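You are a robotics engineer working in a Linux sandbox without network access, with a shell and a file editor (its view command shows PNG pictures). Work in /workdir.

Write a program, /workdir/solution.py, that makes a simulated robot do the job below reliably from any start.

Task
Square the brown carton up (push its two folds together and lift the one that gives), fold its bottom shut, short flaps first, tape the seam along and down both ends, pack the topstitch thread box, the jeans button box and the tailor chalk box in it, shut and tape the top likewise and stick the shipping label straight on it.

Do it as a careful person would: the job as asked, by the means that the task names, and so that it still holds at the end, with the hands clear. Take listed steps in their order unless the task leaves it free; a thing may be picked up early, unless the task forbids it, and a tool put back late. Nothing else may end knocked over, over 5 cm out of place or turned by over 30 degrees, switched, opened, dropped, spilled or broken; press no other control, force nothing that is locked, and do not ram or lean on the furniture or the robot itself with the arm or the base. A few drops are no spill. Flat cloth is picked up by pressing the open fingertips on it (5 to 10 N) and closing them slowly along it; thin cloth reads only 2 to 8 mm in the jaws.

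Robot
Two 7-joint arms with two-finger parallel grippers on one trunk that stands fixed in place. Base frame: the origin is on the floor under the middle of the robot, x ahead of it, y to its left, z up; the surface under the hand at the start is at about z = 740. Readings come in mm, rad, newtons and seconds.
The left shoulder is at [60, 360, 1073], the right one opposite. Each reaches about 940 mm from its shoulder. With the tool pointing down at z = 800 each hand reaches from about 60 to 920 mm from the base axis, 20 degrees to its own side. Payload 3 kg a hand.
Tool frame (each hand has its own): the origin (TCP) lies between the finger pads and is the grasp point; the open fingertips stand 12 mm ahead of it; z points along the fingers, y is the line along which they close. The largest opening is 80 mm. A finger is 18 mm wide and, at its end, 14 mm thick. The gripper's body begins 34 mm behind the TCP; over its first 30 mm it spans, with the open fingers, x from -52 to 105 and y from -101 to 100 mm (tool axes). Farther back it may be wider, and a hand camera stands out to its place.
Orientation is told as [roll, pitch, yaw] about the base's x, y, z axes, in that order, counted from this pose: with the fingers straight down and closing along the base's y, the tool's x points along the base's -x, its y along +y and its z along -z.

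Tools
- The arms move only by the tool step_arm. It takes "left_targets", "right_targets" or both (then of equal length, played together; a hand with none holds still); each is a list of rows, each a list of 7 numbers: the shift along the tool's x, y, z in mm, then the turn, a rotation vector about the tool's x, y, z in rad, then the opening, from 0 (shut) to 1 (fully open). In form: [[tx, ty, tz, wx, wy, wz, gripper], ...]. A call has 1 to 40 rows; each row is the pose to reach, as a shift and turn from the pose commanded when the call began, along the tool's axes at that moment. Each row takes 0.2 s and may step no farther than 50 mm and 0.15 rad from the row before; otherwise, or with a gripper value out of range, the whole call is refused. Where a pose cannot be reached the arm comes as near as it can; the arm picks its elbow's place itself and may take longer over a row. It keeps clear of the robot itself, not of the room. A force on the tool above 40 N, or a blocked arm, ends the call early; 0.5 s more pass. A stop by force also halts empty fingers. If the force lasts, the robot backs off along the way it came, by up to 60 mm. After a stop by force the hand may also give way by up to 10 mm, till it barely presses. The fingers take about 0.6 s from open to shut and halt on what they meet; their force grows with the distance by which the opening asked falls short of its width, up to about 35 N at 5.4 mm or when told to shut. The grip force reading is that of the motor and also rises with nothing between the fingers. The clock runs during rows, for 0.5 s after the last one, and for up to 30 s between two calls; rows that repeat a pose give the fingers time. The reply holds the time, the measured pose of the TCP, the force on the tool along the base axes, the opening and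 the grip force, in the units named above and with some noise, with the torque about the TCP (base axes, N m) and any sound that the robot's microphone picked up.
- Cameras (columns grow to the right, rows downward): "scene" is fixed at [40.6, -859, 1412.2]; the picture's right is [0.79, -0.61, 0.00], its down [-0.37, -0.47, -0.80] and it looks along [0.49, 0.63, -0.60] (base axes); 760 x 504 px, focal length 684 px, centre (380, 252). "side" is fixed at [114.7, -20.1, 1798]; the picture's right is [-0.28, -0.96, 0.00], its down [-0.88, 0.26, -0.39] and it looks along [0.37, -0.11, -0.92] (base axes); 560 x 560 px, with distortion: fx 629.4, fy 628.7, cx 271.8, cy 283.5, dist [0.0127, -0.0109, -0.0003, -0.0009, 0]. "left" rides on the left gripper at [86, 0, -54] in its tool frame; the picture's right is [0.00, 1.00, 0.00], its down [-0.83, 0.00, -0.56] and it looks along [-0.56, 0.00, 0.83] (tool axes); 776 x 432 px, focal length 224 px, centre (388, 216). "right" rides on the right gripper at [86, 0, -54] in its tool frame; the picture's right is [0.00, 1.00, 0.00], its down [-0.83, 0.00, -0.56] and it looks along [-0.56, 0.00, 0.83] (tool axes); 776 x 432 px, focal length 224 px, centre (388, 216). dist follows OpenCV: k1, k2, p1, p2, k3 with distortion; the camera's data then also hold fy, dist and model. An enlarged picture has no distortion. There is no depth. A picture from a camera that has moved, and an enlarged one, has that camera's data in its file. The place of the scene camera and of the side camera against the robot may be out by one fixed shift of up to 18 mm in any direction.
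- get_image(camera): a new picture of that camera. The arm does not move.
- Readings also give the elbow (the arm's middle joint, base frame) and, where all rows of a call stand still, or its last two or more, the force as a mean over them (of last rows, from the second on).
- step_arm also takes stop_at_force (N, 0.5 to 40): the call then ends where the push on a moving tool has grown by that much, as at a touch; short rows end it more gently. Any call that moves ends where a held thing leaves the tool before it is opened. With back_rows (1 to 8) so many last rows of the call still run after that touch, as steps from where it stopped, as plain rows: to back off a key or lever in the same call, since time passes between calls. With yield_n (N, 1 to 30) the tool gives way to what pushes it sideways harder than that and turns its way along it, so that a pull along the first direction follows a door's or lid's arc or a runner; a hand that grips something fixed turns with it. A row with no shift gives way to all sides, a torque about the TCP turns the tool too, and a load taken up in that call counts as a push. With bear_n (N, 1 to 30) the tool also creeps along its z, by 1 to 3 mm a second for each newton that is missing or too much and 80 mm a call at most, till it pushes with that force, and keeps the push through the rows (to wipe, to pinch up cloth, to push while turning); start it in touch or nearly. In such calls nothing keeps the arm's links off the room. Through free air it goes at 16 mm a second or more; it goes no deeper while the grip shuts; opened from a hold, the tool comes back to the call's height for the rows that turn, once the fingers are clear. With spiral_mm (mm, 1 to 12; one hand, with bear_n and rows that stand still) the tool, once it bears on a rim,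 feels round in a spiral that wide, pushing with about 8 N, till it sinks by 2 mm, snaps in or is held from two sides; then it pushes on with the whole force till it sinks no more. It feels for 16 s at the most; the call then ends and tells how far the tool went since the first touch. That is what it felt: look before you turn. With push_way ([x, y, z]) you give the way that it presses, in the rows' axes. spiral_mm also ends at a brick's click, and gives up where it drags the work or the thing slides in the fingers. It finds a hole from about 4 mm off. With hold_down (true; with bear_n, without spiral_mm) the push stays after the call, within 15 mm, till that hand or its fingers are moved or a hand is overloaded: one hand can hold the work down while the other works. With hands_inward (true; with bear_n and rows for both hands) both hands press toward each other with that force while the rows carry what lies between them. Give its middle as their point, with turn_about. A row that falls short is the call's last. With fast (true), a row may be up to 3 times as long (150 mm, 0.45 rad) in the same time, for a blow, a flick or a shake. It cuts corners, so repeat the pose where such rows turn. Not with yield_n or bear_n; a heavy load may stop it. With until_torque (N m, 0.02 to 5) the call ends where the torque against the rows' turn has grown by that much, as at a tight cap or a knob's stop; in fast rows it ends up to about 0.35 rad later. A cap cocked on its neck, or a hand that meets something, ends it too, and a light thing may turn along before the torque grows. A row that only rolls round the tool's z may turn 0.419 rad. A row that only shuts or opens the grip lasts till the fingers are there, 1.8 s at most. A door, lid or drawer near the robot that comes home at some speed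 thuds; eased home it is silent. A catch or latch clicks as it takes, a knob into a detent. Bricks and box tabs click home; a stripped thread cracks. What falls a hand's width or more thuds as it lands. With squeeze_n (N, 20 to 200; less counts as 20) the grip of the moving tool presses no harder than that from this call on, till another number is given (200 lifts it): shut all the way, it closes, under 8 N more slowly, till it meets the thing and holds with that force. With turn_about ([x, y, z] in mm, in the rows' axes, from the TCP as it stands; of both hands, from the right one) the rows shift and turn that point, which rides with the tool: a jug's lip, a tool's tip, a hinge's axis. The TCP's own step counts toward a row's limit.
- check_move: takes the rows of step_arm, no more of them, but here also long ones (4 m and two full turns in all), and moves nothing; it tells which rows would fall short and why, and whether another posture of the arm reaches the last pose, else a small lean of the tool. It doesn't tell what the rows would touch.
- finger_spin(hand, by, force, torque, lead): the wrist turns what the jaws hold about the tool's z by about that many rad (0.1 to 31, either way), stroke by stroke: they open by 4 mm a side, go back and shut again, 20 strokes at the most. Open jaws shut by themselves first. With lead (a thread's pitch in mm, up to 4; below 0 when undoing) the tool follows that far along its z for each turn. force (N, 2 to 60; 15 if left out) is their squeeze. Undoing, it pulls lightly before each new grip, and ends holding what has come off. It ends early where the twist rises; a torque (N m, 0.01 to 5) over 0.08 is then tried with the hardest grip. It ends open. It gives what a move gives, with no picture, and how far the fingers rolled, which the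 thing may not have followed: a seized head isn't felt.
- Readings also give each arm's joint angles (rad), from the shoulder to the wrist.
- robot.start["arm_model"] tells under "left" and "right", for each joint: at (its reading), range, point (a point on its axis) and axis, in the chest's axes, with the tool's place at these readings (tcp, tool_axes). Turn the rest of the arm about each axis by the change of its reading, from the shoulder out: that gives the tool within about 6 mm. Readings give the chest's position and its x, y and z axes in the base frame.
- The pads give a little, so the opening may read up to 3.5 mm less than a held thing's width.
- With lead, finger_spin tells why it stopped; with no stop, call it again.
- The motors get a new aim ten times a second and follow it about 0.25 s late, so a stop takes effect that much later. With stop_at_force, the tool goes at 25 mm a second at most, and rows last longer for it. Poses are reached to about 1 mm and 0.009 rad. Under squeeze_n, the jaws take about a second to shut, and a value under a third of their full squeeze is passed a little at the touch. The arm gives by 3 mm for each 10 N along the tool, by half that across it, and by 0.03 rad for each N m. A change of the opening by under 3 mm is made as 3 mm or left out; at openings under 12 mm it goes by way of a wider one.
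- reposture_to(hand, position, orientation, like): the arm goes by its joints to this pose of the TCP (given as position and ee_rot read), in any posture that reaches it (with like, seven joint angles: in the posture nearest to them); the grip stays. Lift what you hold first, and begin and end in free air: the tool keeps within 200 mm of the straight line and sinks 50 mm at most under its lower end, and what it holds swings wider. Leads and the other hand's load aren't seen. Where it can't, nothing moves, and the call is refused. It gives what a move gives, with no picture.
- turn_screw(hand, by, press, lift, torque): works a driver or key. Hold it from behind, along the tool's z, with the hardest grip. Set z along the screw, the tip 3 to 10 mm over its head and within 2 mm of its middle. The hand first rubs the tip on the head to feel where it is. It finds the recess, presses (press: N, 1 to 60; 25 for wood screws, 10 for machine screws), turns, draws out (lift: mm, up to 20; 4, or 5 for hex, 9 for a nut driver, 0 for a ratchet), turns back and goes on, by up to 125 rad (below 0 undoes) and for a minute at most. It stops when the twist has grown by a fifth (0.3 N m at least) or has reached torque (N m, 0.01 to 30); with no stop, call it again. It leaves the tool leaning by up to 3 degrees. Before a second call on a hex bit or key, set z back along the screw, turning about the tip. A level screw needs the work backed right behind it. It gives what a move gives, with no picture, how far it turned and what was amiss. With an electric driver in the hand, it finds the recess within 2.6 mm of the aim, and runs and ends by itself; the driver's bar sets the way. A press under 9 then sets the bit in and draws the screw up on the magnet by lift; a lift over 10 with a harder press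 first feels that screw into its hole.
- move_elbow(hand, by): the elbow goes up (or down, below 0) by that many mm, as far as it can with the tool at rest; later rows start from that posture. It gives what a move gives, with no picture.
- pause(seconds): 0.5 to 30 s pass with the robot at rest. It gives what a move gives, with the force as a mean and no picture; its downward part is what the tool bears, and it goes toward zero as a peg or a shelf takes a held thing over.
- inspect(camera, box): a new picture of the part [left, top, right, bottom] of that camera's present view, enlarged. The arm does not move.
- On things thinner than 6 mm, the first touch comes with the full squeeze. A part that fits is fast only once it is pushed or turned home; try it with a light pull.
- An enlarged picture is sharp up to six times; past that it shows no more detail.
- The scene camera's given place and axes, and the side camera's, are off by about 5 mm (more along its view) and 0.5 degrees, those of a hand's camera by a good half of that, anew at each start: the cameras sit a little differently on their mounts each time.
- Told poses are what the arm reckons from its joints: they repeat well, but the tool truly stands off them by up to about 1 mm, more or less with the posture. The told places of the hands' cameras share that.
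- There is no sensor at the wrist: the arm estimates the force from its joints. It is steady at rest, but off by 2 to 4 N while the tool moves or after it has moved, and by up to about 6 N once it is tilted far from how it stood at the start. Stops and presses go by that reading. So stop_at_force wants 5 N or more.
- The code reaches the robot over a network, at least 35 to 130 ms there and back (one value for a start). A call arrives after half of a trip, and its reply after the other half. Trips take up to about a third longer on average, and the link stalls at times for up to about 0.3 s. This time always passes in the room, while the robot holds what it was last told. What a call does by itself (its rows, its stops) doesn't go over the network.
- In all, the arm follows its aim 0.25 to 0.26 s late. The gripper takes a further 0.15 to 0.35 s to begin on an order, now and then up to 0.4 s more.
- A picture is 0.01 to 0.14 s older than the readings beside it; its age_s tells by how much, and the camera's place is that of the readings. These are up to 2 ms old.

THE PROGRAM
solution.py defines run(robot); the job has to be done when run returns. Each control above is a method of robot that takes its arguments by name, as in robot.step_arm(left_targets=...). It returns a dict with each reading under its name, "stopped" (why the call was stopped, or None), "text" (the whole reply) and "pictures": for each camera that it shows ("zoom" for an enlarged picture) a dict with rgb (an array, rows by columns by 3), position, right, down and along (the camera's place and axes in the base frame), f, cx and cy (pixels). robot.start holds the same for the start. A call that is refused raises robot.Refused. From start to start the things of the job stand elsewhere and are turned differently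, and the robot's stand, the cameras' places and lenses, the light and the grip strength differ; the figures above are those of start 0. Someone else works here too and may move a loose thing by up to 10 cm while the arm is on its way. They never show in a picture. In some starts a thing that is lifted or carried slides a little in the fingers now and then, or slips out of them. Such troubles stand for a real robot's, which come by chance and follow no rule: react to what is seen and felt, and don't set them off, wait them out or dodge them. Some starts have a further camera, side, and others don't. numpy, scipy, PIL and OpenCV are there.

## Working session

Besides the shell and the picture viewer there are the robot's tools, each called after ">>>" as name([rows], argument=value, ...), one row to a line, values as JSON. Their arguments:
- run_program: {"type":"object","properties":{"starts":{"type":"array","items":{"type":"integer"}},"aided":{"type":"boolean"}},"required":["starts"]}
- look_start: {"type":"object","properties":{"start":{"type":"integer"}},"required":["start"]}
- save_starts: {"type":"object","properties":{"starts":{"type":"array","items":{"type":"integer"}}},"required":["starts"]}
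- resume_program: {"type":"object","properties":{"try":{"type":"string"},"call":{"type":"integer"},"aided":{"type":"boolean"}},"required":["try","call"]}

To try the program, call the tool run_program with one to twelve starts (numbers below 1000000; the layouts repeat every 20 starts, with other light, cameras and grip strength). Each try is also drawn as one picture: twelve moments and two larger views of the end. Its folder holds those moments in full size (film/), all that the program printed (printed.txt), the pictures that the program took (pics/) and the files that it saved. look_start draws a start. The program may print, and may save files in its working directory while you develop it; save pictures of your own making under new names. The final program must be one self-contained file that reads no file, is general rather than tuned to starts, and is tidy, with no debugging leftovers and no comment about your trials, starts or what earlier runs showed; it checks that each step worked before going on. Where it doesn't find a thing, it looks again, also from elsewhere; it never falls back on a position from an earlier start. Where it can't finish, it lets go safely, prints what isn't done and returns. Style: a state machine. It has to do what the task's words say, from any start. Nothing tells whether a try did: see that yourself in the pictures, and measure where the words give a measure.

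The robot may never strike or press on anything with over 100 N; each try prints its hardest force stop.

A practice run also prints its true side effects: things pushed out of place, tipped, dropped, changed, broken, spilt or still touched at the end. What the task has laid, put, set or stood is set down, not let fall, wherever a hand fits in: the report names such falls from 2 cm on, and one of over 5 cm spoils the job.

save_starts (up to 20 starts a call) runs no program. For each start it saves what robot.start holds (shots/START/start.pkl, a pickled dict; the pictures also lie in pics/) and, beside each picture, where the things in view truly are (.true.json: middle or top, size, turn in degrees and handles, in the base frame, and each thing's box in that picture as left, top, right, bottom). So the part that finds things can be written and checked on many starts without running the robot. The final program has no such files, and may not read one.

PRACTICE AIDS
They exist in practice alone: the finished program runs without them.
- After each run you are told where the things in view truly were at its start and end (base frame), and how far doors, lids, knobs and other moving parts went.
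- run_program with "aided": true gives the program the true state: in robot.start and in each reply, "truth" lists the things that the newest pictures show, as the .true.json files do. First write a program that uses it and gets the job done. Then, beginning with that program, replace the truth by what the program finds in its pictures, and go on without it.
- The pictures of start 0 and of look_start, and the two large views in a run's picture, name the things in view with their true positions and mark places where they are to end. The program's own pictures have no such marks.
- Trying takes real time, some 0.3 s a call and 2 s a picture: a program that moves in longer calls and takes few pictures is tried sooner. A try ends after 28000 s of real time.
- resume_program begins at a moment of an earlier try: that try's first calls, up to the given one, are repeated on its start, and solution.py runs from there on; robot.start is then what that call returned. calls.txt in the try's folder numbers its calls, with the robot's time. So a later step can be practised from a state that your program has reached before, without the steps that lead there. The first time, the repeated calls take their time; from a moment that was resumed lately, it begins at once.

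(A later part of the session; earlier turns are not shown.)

```bash
cd /workdir; cat src/d_paths.py; cat src/z_dev.py
```

```text
# ---------------------------------------------------------------- paths, each in the frame of its thing
# The flat or lying carton: x across the folds, from the middle of the lower long wall; y toward the top flaps.
# The standing carton: x along the seam, from its middle.

ACROSS, ALONG = -90, 18                 # the seam's yaw for the short flaps; for the long flaps and the tape
CREASE_TIME = 4                         # seconds for which a crease is held bent, so that it sets
ROLLER, HANDLE_END = vec(139, -49, 29), vec(-151, -15.5, 29)    # in the frame of the tape gun
# The hand leans so that the end of the handle lies under the camera, which keeps the gun from sagging in the jaws.
GUN_GRIP = Pose(vec(-38, -15.5, 29), down(0) @ rot(Y, -17), 44)


def flat_press(across):
    """Both hands on the flat carton, to each side of its middle on a line at this yaw."""
    return {hand: Pose(vec(75, 0, 24) + 95 * SIDE[hand] * (rot(Z, across) @ X),
                       down(across + 90 + 90 * SIDE[hand]) @ rot(Y, -10), 40) for hand in HANDS}


def fold_stop(angle):
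    """The left fingers as a stop at the left fold. The hand leans out of the way as the wall rises."""
    lean = np.interp(angle, (35, 70), (0, 30))
    R = rot(Y, -lean)
    return Pose(vec(-112, 0, 5 + 0.3 * lean) + R @ vec(-9, 0, 9), R @ down(0), 64)


def fold_arc(angle):
    """Where the right fold is, when the short walls stand at this angle."""
    return vec(110 + 150 * cos(angle), 0, 150 * sin(angle))


def fold_pusher(angle):
    """The right fingers at the right fold. They meet a flat carton high up, where a push has a lever to open it."""
    return Pose(fold_arc(angle) + vec(9, 0, np.interp(angle, (6, 25), (14, 9))), down(180), 64)


def lift_fold(touch, start, angles):
    """From a touch on the right fold at the start angle, squeezes the folds together and carries that fold up."""
    squeezes = np.interp(angles, (2, 2.8, 5.5, 7, 12, 25, 45), (0, 2, 17, 17, 14, 8, 4))
    return [{"left": fold_stop(angle),
             "right": Pose(touch + fold_pusher(angle).p - fold_pusher(start).p - squeeze * X)}
            for angle, squeeze in zip(angles, squeezes)]


def bend_over(corner, start, angles):
    """The right fingers on the upper corner, which is here at the start angle."""
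    return only("right", *(Pose(corner + fold_arc(angle) - fold_arc(start)) for angle in angles))


def tube_pinch(angle, slant):
    """The left fingers about the upper long flap at the bottom end of the lying carton."""
    return Pose(vec(WIDTH * cos(angle) - 30, -119, WIDTH * sin(angle) + 1), frame(rot(Z, -slant) @ Y, Z), 40)


def on_flap(hinge, out, angle, reach, tips, inner=False):
    """The TCP's place at which the fingertips, given from the TCP, lie on a flap that is folded inward by the angle."""
    along = Z * cos(angle) - out * sin(angle)
    normal = (Z * sin(angle) + out * cos(angle)) * (-1 if inner else 1)
    return hinge + along * (reach - np.mean(tips @ along)) + normal * (2 - min(tips @ normal))


def short_flap_way(stance, angle, up=0, back=0):
    """Both hands, each with its inner finger on a short flap."""
    way = {}
    for hand in HANDS:
        out = -SIDE[hand] * X
        R = rot(Y, -SIDE[hand] * np.interp(angle, (110, 160), (30, 8))) @ down(90)
        tips = np.array([R @ vec(0, -SIDE[hand] * y, 12) for y in (40, 54)])
        reach = np.interp(angle, (0, 90, 135), (55, 48, 36))
        p = on_flap(out * 112 + Z * (stance.middle + SHORT_HINGE), out, angle, reach, tips)
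        way[hand] = Pose(p + up * Z + back * out, R, 80)
    return way


def long_flap_way(stance, angle, up=0, back=0, inner=False):
    """Both hands, each with both fingers on the outer or the inner face of a long flap."""
    way = {}
    for hand in HANDS:
        out = SIDE[hand] * Y
        R = rot(X, -SIDE[hand] * (25 if inner else 32)) @ down(-90 * SIDE[hand])
        tips = np.array([R @ vec(x, 0, 12) for x in (-9, 9)])
        reach = 58 if inner else np.interp(angle, (0, 90), (55, 48))
        p = on_flap(out * WIDTH / 2 + Z * (stance.middle + LONG_HINGE), out, angle, reach, tips, inner)
        way[hand] = Pose(p + up * Z + back * out, R, 80)
    return way


def gun_frame(stance, x, h, lean, y=0):
    """The gun with its roller at x and at h over the top. The handle leans toward the near end by `lean`."""
    R = rot(Y, -lean) @ np.column_stack([-Z, X, -Y])
    return Pose(vec(x, y, stance.top + h) - R @ ROLLER, R)


def gun_way(stance, stop):
    p, R, _ = gun_frame(stance, *stop)
    return {"right": Pose(p + R @ GUN_GRIP.p, R @ GUN_GRIP.R)}


# The roller's x, its height over the top and the gun's lean, from the far wall to the cut at the near wall.
TAPE_APPROACH = ((-30, 50, 0, -190), (115, 50, 10, -60), (134, 25, 10), (134, -46, 10))
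TAPE_FAR_END = ((120, -46, 10), (116, -6, 10))
TAPE_FAR_CORNER = ((123, 6, 10), (123, 17, 10), (116, 19, 8), (107, 17, 5), (104, 11.5, 3), (60, 11.5, -10))
TAPE_TOP = ((0, 11.5, 0), (-40, 11.5, 10), (-90, 11.5, 20), (-110, 10.5, 20))
TAPE_NEAR_CORNER = ((-125, 12, 35), (-134, 6, 48), (-134, -12, 48))
TAPE_NEAR_END = ((-123, -12, 48), (-122, -44, 48))
TAPE_CUT = ((-124, -42, 36), (-165, -45, 30))


def flap_press(stance, h):
    """The left fingers on both long flaps, near the end that is taped last."""
    return Pose(vec(-70, 0, stance.top + 12 + h), down(0), 64 if h > 0 else 48)


def edge_hold(stance, h, out=0):
    """The left fingers on the left edge of the top, clear of the gun."""
    R = rot(X, -35) @ down(-90)
    return Pose(vec(10, 66 + out, stance.top + 5 + h) - 12 * R[:, 2], R, 56)


def clamp_way(middle, yaw, roll, half):
    """Both hands with their fingertips `half` to each side of a point, rolled with the carton about its cross axis."""
    way = {}
    for hand in HANDS:
        out = SIDE[hand] * (rot(Z, yaw) @ Y)
        R = rot(out, SIDE[hand] * roll) @ frame(-out, np.cross(out, Z)) @ rot(Y, 12 * cos(roll))
        way[hand] = Pose(middle + out * (half + 9 * abs(R[:, 0] @ out)) - 12 * R[:, 2], R, 80)
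    return way


CLAMP = 73.25
CLAMP_POSTURES = {"left": (1.0, 0.5, -0.1, 2.1, 2.66, 0.8, -2.85), "right": (-0.2, 0.46, 0, 2.2, 0.8, 1.3, -2.7)}
Quarter = namedtuple("Quarter", "start end yaws roll")
QUARTERS = (Quarter(vec(-50, 0, 149), vec(19, -29, 163), (0, -15), 0),
            Quarter(vec(-61, -7.5, 163), vec(36, -41, 113), (-15, -23), 90))


def quarter_turn(quarter):
    """Lifts the clamped carton a little and rolls it forward onto its next side."""
    ways = []
    for part in np.linspace(0, 1, 7):
        middle = quarter.start + part * (quarter.end - quarter.start)
        middle[2] = 14 + quarter.start[2] * cos(90 * part) + quarter.end[2] * sin(90 * part)
        ways.append(clamp_way(middle, np.interp(part, (0, 1), quarter.yaws), quarter.roll + 90 * part, CLAMP))
    return ways


def good_grip(name, offset=0, turn=0):
    """The left fingers about the top of a box, across its width, with the camera tipped up."""
    _, width, height = GOODS[name].size
    return Pose(vec(offset, 0, height + 1), down(turn) @ rot(Y, 15), width + 12)


def label_hold(pitch):
    """Tool axes with the fingers pointing forward and down, one over the other."""
    return frame(vec(cos(pitch), 0, -sin(pitch)), Z) @ rot(Y, 15)


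LABEL_POSTURE = (0.03, 0.54, 0.72, 2.31, -1.76, 1.1, 0.69)
LABEL_MIDDLE = vec(25, 34, UPRIGHT.top)
LABEL_LAYING = [Pose(LABEL_MIDDLE + (x, 0, h), label_hold(46)) for x, h in ((-1, 140), (-1, 93), (-19, 72), (-34, 48), (-39, 30))]
LABEL_RETREAT = [Pose(LABEL_MIDDLE + (x, 0, h), label_hold(46)) for x, h in ((-54, 34), (-74, 45))]


# ---------------------------------------------------------------- room on the table

Block = namedtuple("Block", "place length width height slope", defaults=(0,))


def blocks_of(name, place):
    """The room that a thing takes."""
    if name in GOODS:
        return [Block(place, *GOODS[name].size)]
    if name == "label":
        return [Block(place.moved(22), 120, 120, FEEDER_HEIGHT + 2), Block(place, *LABEL_SIZE, FEEDER_HEIGHT + 2)]
    if name == "gun":
        return [Block(place.moved(-86, -15), 130, 24, 46), Block(place.moved(30, 10), 116, 108, 60),
                Block(place.moved(110, -32, -35), 100, 36, 57)]
    return [Block(place.moved(150), 300, 430, 270, 60)] if name == "leaflet" else []


def clearance(points, blocks):
    """About how far the nearest of the points is from the blocks."""
    least = 100.0
    for block in blocks:
        x, y, h = block.place.local(points).T
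        gaps = np.maximum(np.maximum(abs(x) - block.length / 2, abs(y) - block.width / 2), h - block.height)
        if block.slope:
            gaps = np.maximum(gaps, h * cos(block.slope) - (x + block.length / 2) * sin(block.slope))
        least = min(least, gaps.min())
    return least


def hand_points(pose):
    """Points on the fingers, body, camera and wrist of a hand."""
    half = (80 if pose.opening is None else pose.opening) / 2
    fingers = grid((-9, 9), (half, half + 14), (12, -5)), grid((-9, 9), [half + 26], [-25])
    parts = [*fingers, *(finger * (1, -1, 1) for finger in fingers), grid((-18, 18), span(-101, 101, 26), (-34, -110)),
             grid([-52], (-17, 17), (-47, -83)), grid((50, 78, 96, 113), (-18, 18), (-44, -88))]
    for x, y, radius, z in ((0, 0, 46, -115), (0, 0, 48, -180), (0, 0, 50, -245), (-44, 44, 26, -132)):
        parts.append(np.insert(circle(x, y, radius, 8), 2, z, 1))
    return np.vstack(parts) @ pose.R.T + pose.p


def swept(ways):
    return np.vstack([hand_points(pose) for way in ways for pose in way.values()])


def footprint(x0, x1, y0, y1):
    return grid(span(x0, x1, 25), span(y0, y1, 25), [0])


FLAT_FOOTPRINT = footprint(-112, 262, -128, 128)


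def squaring_room():
    ways = [{"left": fold_stop(a), "right": fold_pusher(a)} for a in (2, 12, 55, 84)]
    ways += only("left", shifted(fold_stop(2), -14 * X), shifted(fold_stop(84), vec(-25, 0, 30)))
    leaning_wall = np.vstack([grid([-110 - h], span(-128, 128, 32), [h]) for h in (35, 55, 75, 106)])
    return np.vstack([swept(ways + only("right", shifted(fold_pusher(2), 9 * X))), FLAT_FOOTPRINT, leaning_wall])


def taping_room(stance):
    stops = (*TAPE_APPROACH, TAPE_NEAR_CORNER[1], TAPE_CUT[-1])
    outline_of_gun = np.vstack([np.insert(circle(34, 10.5, 56, 12), 2, 29, 1), HANDLE_END])
    points = [swept([gun_way(stance, stop) for stop in stops])]
    points += [outline_of_gun @ R.T + p for p, R, _ in (gun_frame(stance, *stop) for stop in stops)]
    points += [np.insert(circle(0, 0, radius, 36), 2, 0, 1) for radius in (100, 140)]
    if stance == BOTTOM_UP:
        ways = [clamp_way(q.start, q.yaws[0], q.roll, 100) for q in QUARTERS] + quarter_turn(QUARTERS[0])[1:4]
        ways += [clamp_way(q.end, q.yaws[1], q.roll + 90, 100) for q in QUARTERS]
        points += [swept(ways), footprint(-130, 100, -130, 40)]
    return np.vstack(points)


def wrist_room(pose):
    """How far a wrist is from the axis of the right shoulder."""
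    return norm((pose.p - 210 * pose.R[:, 2])[:2] - (60, -360))


def reach_left(hand, pose):
    """By how much an arm could stretch farther than it does at this pose."""
    way = (pose.p - 210 * pose.R[:, 2] - (60, 360 * SIDE[hand], 1073)) @ pose.R
    return 719 - np.hypot(norm(way[:2]) - 88, way[2])


def suits_arms(place, stance):
    """Whether the arms reach a carton here, the left wrist can turn it over or label it, and the gun passes the shoulder."""
    ways = placed([gun_way(stance, stop) for stop in TAPE_APPROACH] + only("left", flap_press(stance, 110)), place)
    gun = gun_frame(stance, *TAPE_NEAR_CORNER[1])
    if stance == BOTTOM_UP:
        clamp = placed([clamp_way(QUARTERS[0].start, 0, 0, CLAMP)], place)[0]["left"]
        wrist_is_free = heading("left", clamp.p - 210 * clamp.R[:, 2]) > place.yaw - 72
    else:
        wrist_is_free = wrist_room(placed(only("left", LABEL_RETREAT[-1]), place)[0]["left"]) > 212
    return (min(reach_left(hand, pose) for way in ways for hand, pose in way.items()) > 18 and wrist_is_free
            and wrist_room(placed([gun_way(stance, TAPE_NEAR_CORNER[1])], place)[0]["right"]) > 275
            and norm(place.world(gun.p + gun.R @ HANDLE_END)[:2] - (90, -325)) > 98)


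def roomiest(places, points, blocks, cost):
    """The place with enough room about the points, or the most, at the least cost; and the room there."""
    rooms = [min(clearance(place.world(points), blocks), 22) for place in places]
    best = int(np.argmax([room - cost(place) for room, place in zip(rooms, places)]))
    return places[best], rooms[best]


# ================================================================ dev wrapper
import pickle, time, traceback, re
LAST = {}; INHAND = {}
np.set_printoptions(precision=1, suppress=True, linewidth=170)
class TRD(dict):
    def __missing__(self, k):
        if self: raise KeyError(k)
        return {"now": None}
TR = TRD(); LOG = []; NCALL = [0]
def r1(v): return np.round(np.array(v, float), 1).tolist()
_call = Arms.call
def call(self, control, **a):
    NCALL[0] += 1
    r = _call(self, control, **a)
    if "truth" in r:
        self.truth = {t["name"].replace("brown carton ", ""): t for t in r["truth"]}
        for n, t in self.truth.items():
            if "centre" not in t: continue
            mine = JOB and (any(l.name.split()[-1] in n for l in JOB[0].held.values()) or n == "brown carton" or "inside" in n or any(g in n for g in JOB[0].packed))
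            if "moves" not in t and not mine and not (n == "shipping label" and JOB[0].state == "label") and n in LAST and norm(np.subtract(t["centre"], LAST[n])) > 6: print("   [%d] MOVED" % NCALL[0], n, LAST[n], t["centre"], t.get("yaw"), t.get("tilt"))
            LAST[n] = t["centre"]
        for l in (JOB[0].held.values() if JOB else ()):
            for n in list(LAST):
                if l.name.split()[-1] in n and (l.name not in GOODS or l.name == n): del LAST[n]
        TR.update(self.truth)
        for h in HANDS:
            l = JOB and JOB[0].held.get(h); n = l and {"gun": "red tape gun", "carton": "brown carton"}.get(l.name, l.name)
            if not l: INHAND.pop(h, None)
            elif n in self.truth and h + "_position" in r and n != "brown carton":
                p, R, _ = self.pose(h); t = self.truth[n]; q = (np.array([t["centre"]] + t.get("handles", [])[:1]) - p) @ R
                first, last = INHAND.setdefault(h, [q, q])
                if q.shape == first.shape and norm(q - last).max() > 5: INHAND[h][1] = q; print("   [%d] SLID" % NCALL[0], l.name, np.rint(q - first).astype(int).tolist(), "w", r1(self.width(h)))
    ex = [l[:110] for l in r["text"].split("\n") if l and not l.startswith(("left_", "right_", "chest", "clock", "stops so", "left joints", "right joints")) and "as much as was asked" not in l]
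    if ex and control in ("step_arm", "reposture_to", "pause"):
        if all(re.fullmatch(r"heard: (rip|snap|, )*", l) for l in ex): print(" <%s>" % "".join(w[0] for w in re.findall("rip|snap", ex[0])), end="")
        else: print("   [%d]" % NCALL[0], ex)
    if control == "step_arm" and ex and ("reach" in r["text"] or r["stopped"]) and "as much" not in r["text"]:
        print("      ", *[(r1(r[h + "_position"]), r1(r[h + "_ft_force"]), np.round(r[h + "_joint angles"], 2).tolist()) for h in HANDS])
    return r
Arms.call = call
_view = Cameras.view
def view(self, hand, points=None):
    v = _view(self, hand, points)
    LOG.append(dict(n=NCALL[0], hand=hand, state=JOB[0].state, cam={k: x for k, x in v.picture.items() if k != "rgb"}, png=cv2.imencode(".png", v.picture["rgb"])[1],
                    opening=self.arms.width(hand), mount=self.mounts[hand], truth=dict(TR), seen=list(getattr(self.arms, "truth", {})), stance=tuple(JOB[0].stance),
                    guess=JOB[0].carton_place and tuple(JOB[0].carton_place), things={k: tuple(p) for k, p in JOB[0].things.items()}, table=JOB[0].table and tuple(JOB[0].table)))
    return v
Cameras.view = view
JOB = []
class Stop(Exception): pass
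def true_things(T):
    P = lambda n, dy=0: Place(*T[n]["centre"][:2], T[n]["yaw"] + dy) if n in T else None
    return dict(gun=P("red tape gun"), label=P("shipping label", 90), flat=P("brown carton"), **{n: P(n) for n in GOODS})
def true_carton(T, stance, guess):
    e = "bottom" if stance[0] > 100 else "top"
    F = {n: T[f"{n} {e} flap"] for n in ("front", "back", "left", "right")}; P = {n: np.array(f["pivot"], float) for n, f in F.items()}
    c = (P["front"] + P["back"]) / 2; d = P["right"] - P["left"]; place = Place(c[0], c[1], np.degrees(np.arctan2(d[1], d[0]))).facing(-36)
    L = {n: place.local(p) for n, p in P.items()}
    s = sorted(("left", "right"), key=lambda n: L[n][0]); l = sorted(("front", "back"), key=lambda n: L[n][1])
    return Carton(place, (L[l[1]][0] - L[l[0]][0]) / 154, [F[n]["now"] for n in s], [F[n]["now"] for n in l], 1), L[l[0]][2]
def diff(a, b, per=360): return r1([a.x - b.x, a.y - b.y, wrap(a.yaw - b.yaw, per)]) if a and b else None
class Dev(Job):
    state = ""
    def note(self, *w):
        t = " ".join(str(np.rint(x).astype(int).tolist()).replace(" ", "") if isinstance(x, (np.ndarray, float)) else str(x) for x in w)
        NOTES.append("[%d] %s" % (NCALL[0], t))
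        if VERBOSE or w[0] in SHOW: print("  ", t)
    def flaps(self):
        e = "bottom" if self.stance[0] > 100 else "top"
        return [TR.get(f"{n} {e} flap", {}).get("now") for n in ("left", "right", "front", "back")], TR.get("right wall", {}).get("now")
    def see_lying(self):
        f = Job.see_lying(self); t = true_things(TR)["flat"] if TR else None
        e = diff(f.place, t) + [r1(f.angle - TR["right wall"]["now"])] if t else [0]
        print(" lying", np.rint([*f.place, f.angle]).astype(int).tolist(), *(["s%.2f" % f.score, "err", e] if max(map(abs, e)) > 2.5 or f.score < 0.62 else []), end=" "); return f
    def see_carton(self):
        f = Job.see_carton(self)
        try: t, h = true_carton(TR, self.stance, self.carton_place); e = diff(f.place, t.place, 180) + [float(max(abs(np.r_[f.short, f.long] - np.r_[t.short, t.long])[2 * (min(t.long) > 35):]))]
        except KeyError: e = [0]
        if VERBOSE or max(map(abs, e[:3])) > 2.5 or e[-1] > 6 or f.score < 0.58: print("   carton", r1(f.place), np.rint([f.skew, *f.short, *f.long]).astype(int).tolist(), "s%.2f" % f.score, "err", r1(e))
        return f
    def close_look(self, name, *a):
        p = Job.close_look(self, name, *a); e = diff(p, true_things(TR)[name], 180 if name in GOODS else 360) or [0]
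        if VERBOSE or max(map(abs, e)) > 3: print("   close", name, r1(p), "err", e)
        return p
    def take(self, hand, name, *a, **k):
        Job.take(self, hand, name, *a, **k)
        if name == "gun" and not self.gun_home: print(" grip", r1(self.arms.reply["right_gripper_force"]), end=" ")
    def choose_work_place(self):
        Job.choose_work_place(self); print("   work place", r1(self.work_place))
    def drag_flat(self, a, b):
        print("   drag to", r1(b)); Job.drag_flat(self, a, b)
def wrap_state(name):
    def f(self):
        print("[%d]%s" % (NCALL[0], "" if name == self.state else " " + name), end=""); self.state = name
        SNAP[NCALL[0]] = (name, {k: v for k, v in self.__dict__.items() if k not in ("arms", "cameras", "last_look", "survey", "views")}, self.cameras.mounts, dict(self.arms.aim))
        SNAP[NCALL[0]] = plain(SNAP[NCALL[0]])
        if name in STOP: raise Stop()
        try: nxt = getattr(Job, name)(self)
        except Setback:
            FAILS.append(name)
            Image.fromarray(self.arms.call("get_image", camera="scene")["pictures"]["scene"]["rgb"]).save("fail%d.png" % len(FAILS))
            if len(FAILS) > MAXFAIL: traceback.print_exc(limit=-3); raise Stop()
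            raise
        if name == "survey":
            print("   table", r1(self.table), "leaflet", self.things.get("leaflet") and r1(self.things["leaflet"]), )
            print("   err", np.abs([diff(self.things[n], p, 180 if n in GOODS else 360) or [0] * 3 for n, p in true_things(TR).items()]).max(0))
        return nxt
    setattr(Dev, name, f)
def plain(x):
    if isinstance(x, Place): return "Place(%r,%r,%r)" % tuple(map(float, x))
    if isinstance(x, Stance): return "Stance(%r,%r)" % tuple(x)
    if isinstance(x, Load): return "Load(%s,%s,%s)" % tuple(map(plain, x))
    if isinstance(x, Pose): return "Pose(%s,%s,%s)" % tuple(map(plain, x))
    if isinstance(x, np.ndarray): return "np.array(%r)" % x.tolist()
    if isinstance(x, dict): return "{%s}" % ",".join("%r:%s" % (k, plain(v)) for k, v in x.items())
    if isinstance(x, (list, tuple)): return ("[%s]" if isinstance(x, list) else "(%s,)") % ",".join(map(plain, x))
    return repr(x.item() if isinstance(x, np.generic) else x)
from PIL import Image
SNAP = {}; FAILS = []; NOTES = []; SHOW = ("tape", "label", "packed")
for _n in STATES: wrap_state(_n)
def run(robot):
    if RESUME: robot.start["pictures"] = {h: robot.get_image(camera=h)["pictures"][h] for h in HANDS}
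    job = Dev(robot); JOB.append(job)
    if RESUME:
        NCALL[0], (name, d, job.cameras.mounts, aim) = RESUME
        job.__dict__.update(d); job.survey = lambda: name; NCALL[0] += 2
        for h in HANDS: job.arms.aim[h] = job.arms.aim[h]._replace(opening=aim[h].opening)
    try: experiment(job) if 'experiment' in globals() else job.run()
    except Stop: print("stopped")
    except Exception: traceback.print_exc(limit=-4, file=__import__("sys").stdout)
    print("END t=%.0f calls=%d fails=%s" % (job.arms.reply["clock"], NCALL[0], FAILS))
    open("notes.txt", "w").write("\n".join(NOTES) + "\n"); pickle.dump(LOG, open("views.pkl", "wb")); pickle.dump(SNAP, open("snap.pkl", "wb"))
```

```bash
cd /workdir; sed -n 1,360p src/e_job.py
```

```text
# ---------------------------------------------------------------- the job

Load = namedtuple("Load", "name place width")       # a thing in a hand, where it came from, and the grip's width
FINDERS = {"gun": find_gun, "label": find_label, "flat": find_flat,
           **{name: lambda view, xs, ys, name=name: find_good(view, name, xs, ys) for name in GOODS}}
# Where the cameras look from: the hand, the point on the table from its near right corner, and the azimuth.
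STATIONS = (("left", (250, 920), 0), ("right", (250, 330), 0), ("left", (260, 830), -110), ("right", (230, 600), 100),
            ("left", (330, 700), -30), ("right", (330, 450), 45))


def corners(xs, ys, hs=(0, 80)):
    return grid(xs, ys, np.add(hs, TABLE_Z))


class Job:
    """A state machine. Each state looks, does one step and names the next state; most come back to check their work."""

    def __init__(self, robot):
        self.arms = Arms(robot)
        self.cameras = Cameras(self.arms)
        self.table = self.gun_home = self.gun_park = self.squaring_place = self.work_place = None
        self.things = {}                # the last known places of what lies on the table
        self.held = {}                  # for a hand: its load
        self.stance, self.tape_laid, self.packed = BOTTOM_UP, False, []
        self.carton_place = self.last_look = self.views = None

    def run(self):
        state, visits = "survey", {}
        while state != "done":
            key = (state, self.stance, len(self.packed))
            visits[key] = visits.get(key, 0) + 1
            if visits[key] > 7:
                print(f"Not done: the step '{state}' kept failing, and the steps after it are left out.")
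                state = "return_gun" if self.gun_home and state != "return_gun" else "done"
                continue
            try:
                state = getattr(self, state)()
            except Setback as reason:
                print(f"{state}: {reason}")
                self.let_go()
        self.let_go()

    def let_go(self):
        """Puts down what the hands hold and takes them clear."""
        for step in (self.take_stock, self.back_off, self.put_down, lambda: self.arms.rise(*HANDS)):
            try:
                step()
            except Setback as reason:
                print(f"letting go: {reason}")

    def take_stock(self):
        """Forgets what has slipped out. A carton in the hand is set down, and any other load is lifted clear."""
        self.arms.sync(*HANDS)
        self.arms.pause()
        self.held = {hand: load for hand, load in self.held.items() if self.arms.width(hand) > load.width / 2}
        for hand, load in list(self.held.items()):
            if load.name == "carton":
                del self.held[hand]
                self.arms.by(hand, Z * (TABLE_Z + 150 - self.arms.aim[hand].p[2]), speed=25, stop_at_force=6)
            else:
                self.arms.rise(hand)

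    def back_off(self):
        for hand in HANDS:
            p, R, opening = self.arms.aim[hand]
            if p[2] < HIGH - 30 and hand not in self.held:
                self.arms.grip(hand, max(opening, min(80, self.arms.width(hand) + 14)))
                self.arms.go(hand, Pose(p - 50 * R[:, 2] + 15 * Z), speed=60)

    def put_down(self):
        for hand, load in list(self.held.items()):
            if load.name == "gun":
                self.put_gun(load.place)
            elif load.name in GOODS:
                self.set_good(load.name, load.place, 0)

    def take(self, hand, name, place, low, high, squeeze=200):
        """Shuts the fingers on a thing that is between `low` and `high` wide."""
        width = self.arms.grip(hand, 0, squeeze_n=squeeze)
        if not low < width < high:
            raise Setback(f"the fingers missed the {name}")
        self.held[hand] = Load(name, place, width)

    def release(self, hand, opening):
        self.arms.grip(hand, opening)
        del self.held[hand]

    # ------------------------------------------------------------ looking

    def blocks(self, *left_out):
        return [block for name, place in self.things.items() if name not in left_out for block in blocks_of(name, place)]

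    def view_from(self, hand, point, azimuth):
        """Goes to a station. Gives its view and the part of the table that this covers."""
        target = self.table.moved(*point)
        self.arms.travel(hand, look_pose(target.world((0, 0, 0)), azimuth, 72, 460))
        xs, ys = around(target, 330)
        xs = (self.table.x - 60, xs[1])
        ys = (max(ys[0], self.table.y - 30), min(ys[1], self.table.y + TABLE_WIDTH + 30))
        return self.cameras.view(hand, corners(xs, ys, [0])), xs, ys

    def stand_aside(self, hand):
        self.arms.travel(hand, look_pose(vec(480, 420 * SIDE[hand] - 130, TABLE_Z), 0, 72, 460))

    def search(self, name):
        """Looks for a thing all over the table."""
        for hand in HANDS:
            self.stand_aside(hand)
        for hand, point, azimuth in STATIONS:
            found = FINDERS[name](*self.view_from(hand, point, azimuth))
            self.stand_aside(hand)
            if found:
                self.things[name] = found.place
                return found.place
        raise Setback(f"the {name} is nowhere to be seen")

    def close_look(self, name, hand, hover):
        """Brings a hand over a thing, to the pose that `hover` gives for its place, till it is seen to be there."""
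        for _ in range(4):
            place = self.things[name]
            self.arms.travel(hand, hover(place))
            xs, ys = around(place, 200)
            found = FINDERS[name](self.cameras.view(hand), xs, ys)
            self.things[name] = found.place.facing(place.yaw, 180 if name in GOODS else 360) if found else self.search(name)
            if found and self.things[name].near(place, 15, 8):
                return self.things[name]
        raise Setback(f"the {name} does not stay where it was seen")

    def both_views(self, middle, radius, height):
        """Pairs of views of a thing on the table from its near left and its near right, each from other places."""
        for azimuth, elevation, margin in ((60, 55, 0), (35, 65, 90), (75, 70, 90)):
            points = corners(*around(middle, radius + margin), (0, height))
            for hand in HANDS:
                target = middle.world((0, 0, height / 2))
                self.arms.travel(hand, look_pose(target, -azimuth * SIDE[hand], elevation, 500 - height / 4))
            self.views = [self.cameras.view(hand, points) for hand in HANDS]
            yield self.views

    def remembered(self, look):
        """The result of a look, which is taken anew only if an arm has moved since."""
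        if self.last_look is None or self.last_look[:2] != (look, self.arms.moves):
            result = look()
            self.last_look = (look, self.arms.moves, result)
        return self.last_look[2]

    def see_lying(self):
        for _ in range(2):
            for views in self.both_views(self.things["flat"].moved(50), 230, 130):
                if lying := find_lying(views, self.things["flat"]):
                    self.things["flat"] = lying.place
                    return lying
            self.search("flat")
        raise Setback("the lying carton cannot be made out")

    def see_carton(self):
        for views in self.both_views(self.carton_place, 170, self.stance.top + FLAP):
            carton = self.tape_laid and find_sealed(views, self.carton_place, self.stance)
            if carton := carton or find_carton(views, self.carton_place, self.stance):
                self.carton_place = carton.place
                return carton
        raise Setback("the standing carton cannot be made out")

    def tape_is_whole(self, place):
        """Whether the tape covers the seam and runs down both ends. The cameras have just looked at the carton."""
        seam = max(tape_share(view, place, seam_points(self.stance)) for view in self.views)
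        near = tape_share(self.views[1], place, tail_points(self.stance, -1))
        self.stand_aside("left")
        tail = place.world(tail_points(self.stance, 1))
        self.arms.travel("right", look_pose(tail.mean(0), place.yaw + 130, 55, 380 - self.stance.top / 2))
        view = self.cameras.view("right", tail.mean(0) + grid(*[(-70, 70)] * 3))
        far = tape_share(view, place, tail_points(self.stance, 1))
        self.note("tape", seam * 100, near * 100, far * 100)
        return seam > 0.92 and min(near, far) > 0.75

    # ------------------------------------------------------------ states: getting ready

    def survey(self):
        self.stand_aside("left")
        views = []
        for x, y, elevation in ((400, -400, 76), (430, -560, 84), (420, -640, 74), (440, -460, 86)):
            if self.table is None:
                self.arms.travel("right", look_pose(vec(x, y, TABLE_Z), 0, elevation, 480))
                views.append(self.cameras.view("right"))
                self.table = find_table(views[-2:]) if len(views) > 1 else None
        if self.table is None:
            raise Setback("the edges of the table are not to be seen")
        sightings = []
        for count, (hand, point, azimuth) in enumerate(STATIONS):
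            if count >= 4 and {name for _, name, _ in sightings} == set(FINDERS):
                break
            if count >= 2:
                self.stand_aside(HANDS[hand == "left"])
            view, xs, ys = self.view_from(hand, point, azimuth)
            sightings += [(hand, name, found) for name, find in FINDERS.items() if (found := find(view, xs, ys))]
            if "leaflet" not in self.things and hand == "right":
                leaflet = find_leaflet(self.cameras.view(hand), (self.table.x + 280, self.table.x + 640),
                                       (self.table.y + 50, self.table.y + TABLE_WIDTH - 50))
                self.things.update({"leaflet": leaflet} if leaflet else {})
        best = {name: found.place for _, name, found in sorted(sightings, key=lambda s: s[2].score * s[2].matches[0].share)}
        if set(best) != set(FINDERS):
            raise Setback(f"not found: {', '.join(set(FINDERS) - set(best))}")
        sightings = [(hand, name, found) for hand, name, found in sightings if found.place.distance(best[name]) < 20]
        pads = {hand: find_pads(picture, pose.p, pose.R) for hand, (picture, pose) in self.cameras.first.items()}
        self.cameras.mounts, places = calibrate(sightings, pads)
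        self.things.update(places)
        return "park_gun"

    def park_gun(self):
        """The gun lies too near the carton for the right hand to work; it waits at the end of the table."""
        places = [Place(self.table.x + x, max(self.table.y + y, -790), 5) for x, y in grid(span(180, 330, 15), (105, 125))]
        outline_of_gun = np.vstack([footprint(-155, 155, -65, 65), hand_points(GUN_GRIP)])
        self.gun_park, _ = roomiest(places, outline_of_gun, self.blocks("gun"),
                                    lambda place: 0.05 * place.distance(Place(500, -800, 0)))
        self.take_gun()
        self.put_gun(self.gun_park)
        return "place_flat"

    def see_gun(self):
        hover = Pose(vec(-48, -15, 170), down(0), 80)
        return self.close_look("gun", "right", lambda place: placed(only("right", hover), place)[0]["right"])

    def take_gun(self):
        place = self.remembered(self.see_gun)
        self.arms.move(placed(only("right", shifted(GUN_GRIP, 50 * Z)), place))
        if self.arms.move(placed(only("right", GUN_GRIP), place), stop_at_force=10):
            raise Setback("the fingers came down on something")
        self.take("right", "gun", place, 18, 26)
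        self.gun_home = self.gun_home or place
        self.arms.by("right", 45 * Z, speed=100)

    def put_gun(self, place):
        grip = GUN_GRIP._replace(opening=None)
        height = self.arms.aim["right"].p[2] - TABLE_Z - grip.p[2]
        self.arms.move(placed(only("right", shifted(grip, height * Z), shifted(grip, 15 * Z)), place), speed=150, spin=23)
        self.arms.move(placed(only("right", shifted(grip, -5 * Z)), place), speed=25, stop_at_force=6)
        self.release("right", GUN_GRIP.opening)
        self.things["gun"] = place
        self.arms.rise("right")

    # ------------------------------------------------------------ states: setting the carton up

    def fit_for_squaring(self, place):
        on_table = place.world(grid((-110, 260), [-50], [0]))[:, 0].min() > self.table.x + 25
        pinch = placed(only("left", tube_pinch(90, 35)), place)[0]["left"]
        return on_table and wrist_room(pinch) > 230 and 400 < place.x < 630 and place.y < -95 and abs(place.yaw + 90) < 21

    def place_flat(self):
        flat, room = self.remembered(self.see_lying).place, squaring_room()
        self.squaring_place = flat
        if self.fit_for_squaring(flat) and clearance(flat.world(room), self.blocks()) > 9:
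            return "square_up"
        places = list(filter(self.fit_for_squaring,
                             map(Place._make, grid(span(420, 610, 10), span(-300, -110, 10), span(-105, -75, 5)))))

        def cost(place):
            return 0.05 * place.distance(Place(485, -190, 0)) + 0.15 * abs(place.yaw + 90) + 0.01 * place.distance(flat)

        goal, gap = roomiest(places, room, self.blocks(), cost)
        if gap < 14:
            goal, _ = roomiest(places, room, self.blocks(*GOODS), cost)
            self.clear_goods(goal.world(room))
        if flat.near(goal, 6, 2):
            return "square_up"
        self.drag_flat(flat, goal.facing(flat.yaw, 360))
        return "place_flat"

    def drag_flat(self, start, goal):
        """Presses on the flat carton with both hands and slides it, by way of a place where it has room to turn."""
        start, goal = start.moved(75), goal.moved(75)
        points = np.vstack([FLAT_FOOTPRINT, swept([flat_press(180)])]) - 75 * X

        def merit(via):
            route = [a.toward(b, part) for a, b in ((start, via), (via, goal)) for part in (0.25, 0.5, 0.75, 1)]
            gap = min(clearance(place.world(points), self.blocks()) for place in route)
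            return min(gap, 15) - 0.05 * (via.distance(start) + via.distance(goal)) - 0.01 * via.distance(middle)

        middle = start.toward(goal, 0.5)
        vias = [Place(middle.x + x, middle.y + y, middle.yaw) for x, y in grid(span(-100, 100, 20), span(-100, 100, 20))]
        route = [start, max((via for via in vias if via.x > self.table.x + 60), key=merit), goal]
        for places in ([route] if abs(goal.yaw - start.yaw) < 55 else [route[:2], route[1:]]):
            press = flat_press(90 - (places[0].yaw + places[-1].yaw) / 2)

            def at(place, up):
                return placed([{hand: shifted(pose, up * Z) for hand, pose in press.items()}], place.moved(-75))

            self.arms.move(at(places[0], 150) + at(places[0], 9))
            self.arms.move(at(places[0], 9) * 9, bear_n=8)
            depth = np.mean([self.arms.aim[hand].p[2] for hand in HANDS]) - TABLE_Z - 24
            self.note("pressed", depth, self.arms.force("left"), self.arms.force("right"))
            ways = [way for a, b in zip(places, places[1:]) for part in (0.25, 0.5, 0.75, 1)
                    for way in at(a.toward(b, part), depth)]
            self.arms.move(ways, speed=50, spin=14, bear_n=8)
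            self.arms.move(at(places[-1], 150))
            self.things["flat"] = places[-1].moved(-75)

    def square_up(self):
        place, angle, _ = self.remembered(self.see_lying)
        if angle > 85:
            return "stand_up"
        if angle < 10 and not place.near(self.squaring_place, 8, 3):
            return "place_flat"
        stop, pusher, out = fold_stop(angle), fold_pusher(angle), vec(cos(angle), 0, sin(angle))
        ways = [{"left": shifted(stop, vec(-5 - back * (9 + angle), 0, up)), "right": shifted(pusher, 11 * out + up * Z)}
                for back, up in ((1, 150), (0.3, 25), (0, 0))]
        self.arms.move(placed(ways[:2], place))
        self.arms.sync(*HANDS)
        if self.arms.move(placed(ways[2:], place), stop_at_force=10):
            raise Setback("the fingers came down on something")
        self.arms.move(placed(only("left", stop), place), speed=25)
        if angle > 10:
            self.arms.move(placed(only("right", pusher), place), speed=15)
        elif not self.arms.move(placed(only("right", shifted(pusher, -16 * X)), place), speed=10, stop_at_force=6):
            raise Setback("the folds were not felt")
        touch = place.local(self.arms.aim["right"].p)
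        rising = [a for a in (2.8, 5.5, 7, 12, 18, 25, 35) if a > angle]
        self.arms.move(placed(lift_fold(touch, angle, rising), place), speed=18)
        self.note("35", self.arms.force("left"), self.arms.force("right"))
        if self.arms.force("right") @ place.axes[:, 0] > 24:
            self.arms.move(placed(lift_fold(touch, angle, rising[::-1] + [angle]), place), speed=25)
            raise Setback("the fold did not give")
        rising = [a for a in span(42, 84, 7) if a > angle] or [84]
        self.arms.move(placed(lift_fold(touch, angle, rising), place), speed=22, spin=14)
        self.note("84", self.arms.force("left"), self.arms.force("right"))
        self.arms.by("left", place.axes @ vec(-25, 0, 30), speed=25)
        self.arms.by("left", place.axes @ vec(-130, 0, 230))
        # The creases spring back by half, so the walls are pressed as far past square as they will go.
        corner = place.local(self.arms.aim["right"].p)
        self.arms.move(placed(bend_over(corner, 87, span(90, 125, 5)), place), speed=28)
        self.arms.move(placed(bend_over(corner, 87, span(130, 148, 6)), place), speed=18, stop_at_force=22)
        self.arms.pause(CREASE_TIME)
        self.note("bent", self.arms.force("right"), TR["right wall"]["now"])
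        self.arms.move(placed(bend_over(place.local(self.arms.aim["right"].p), 135, span(130, 95, 7)), place), speed=35)
        self.arms.by("right", 30 * Z, speed=30)
        return "square_up"

    def choose_work_place(self):
        """Where the standing carton has room for being turned, taped and, bottom up, turned over."""
        places = [place for place in map(Place._make, grid(span(400, 610, 10), span(-340, -180, 10), span(ALONG, 45, 4.5)))
                  if place.x > self.table.x + 95 and suits_arms(place, self.stance)]
        if self.stance == UPRIGHT:
            gun_and_hand = self.gun_home.world(np.vstack([footprint(-155, 155, -65, 65), hand_points(GUN_GRIP)]))
            places = [place for place in places
                      if clearance(gun_and_hand, [Block(place, LENGTH + 5, WIDTH + 5, UPRIGHT.top)]) > 20] or places
        self.work_place, _ = roomiest(places, taping_room(self.stance), self.blocks(),
                                      lambda place: 0.08 * place.distance(Place(490, -272, 0)) + 0.3 * (place.yaw - ALONG))

    def stand_up(self):
        """Takes the open carton by a bottom flap and stands it on its top flaps."""
        self.choose_work_place()
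        place, angle, _ = self.remembered(self.see_lying)
        if angle <= 85:
            return "square_up"
        pinches = [placed(only("left", tube_pinch(angle, slant)), place)[0]["left"] for slant in (15, 25, 35)]
        pinch = next((pose for pose in pinches if wrist_room(pose) > 240), pinches[-1])
        self.stand_aside("right")
        self.arms.go("left", shifted(pinch, 140 * Z - 50 * pinch.R[:, 2]), shifted(pinch, -45 * pinch.R[:, 2]))
        self.arms.go("left", pinch, speed=50)
        self.take("left", "carton", place, 1, 7)
```

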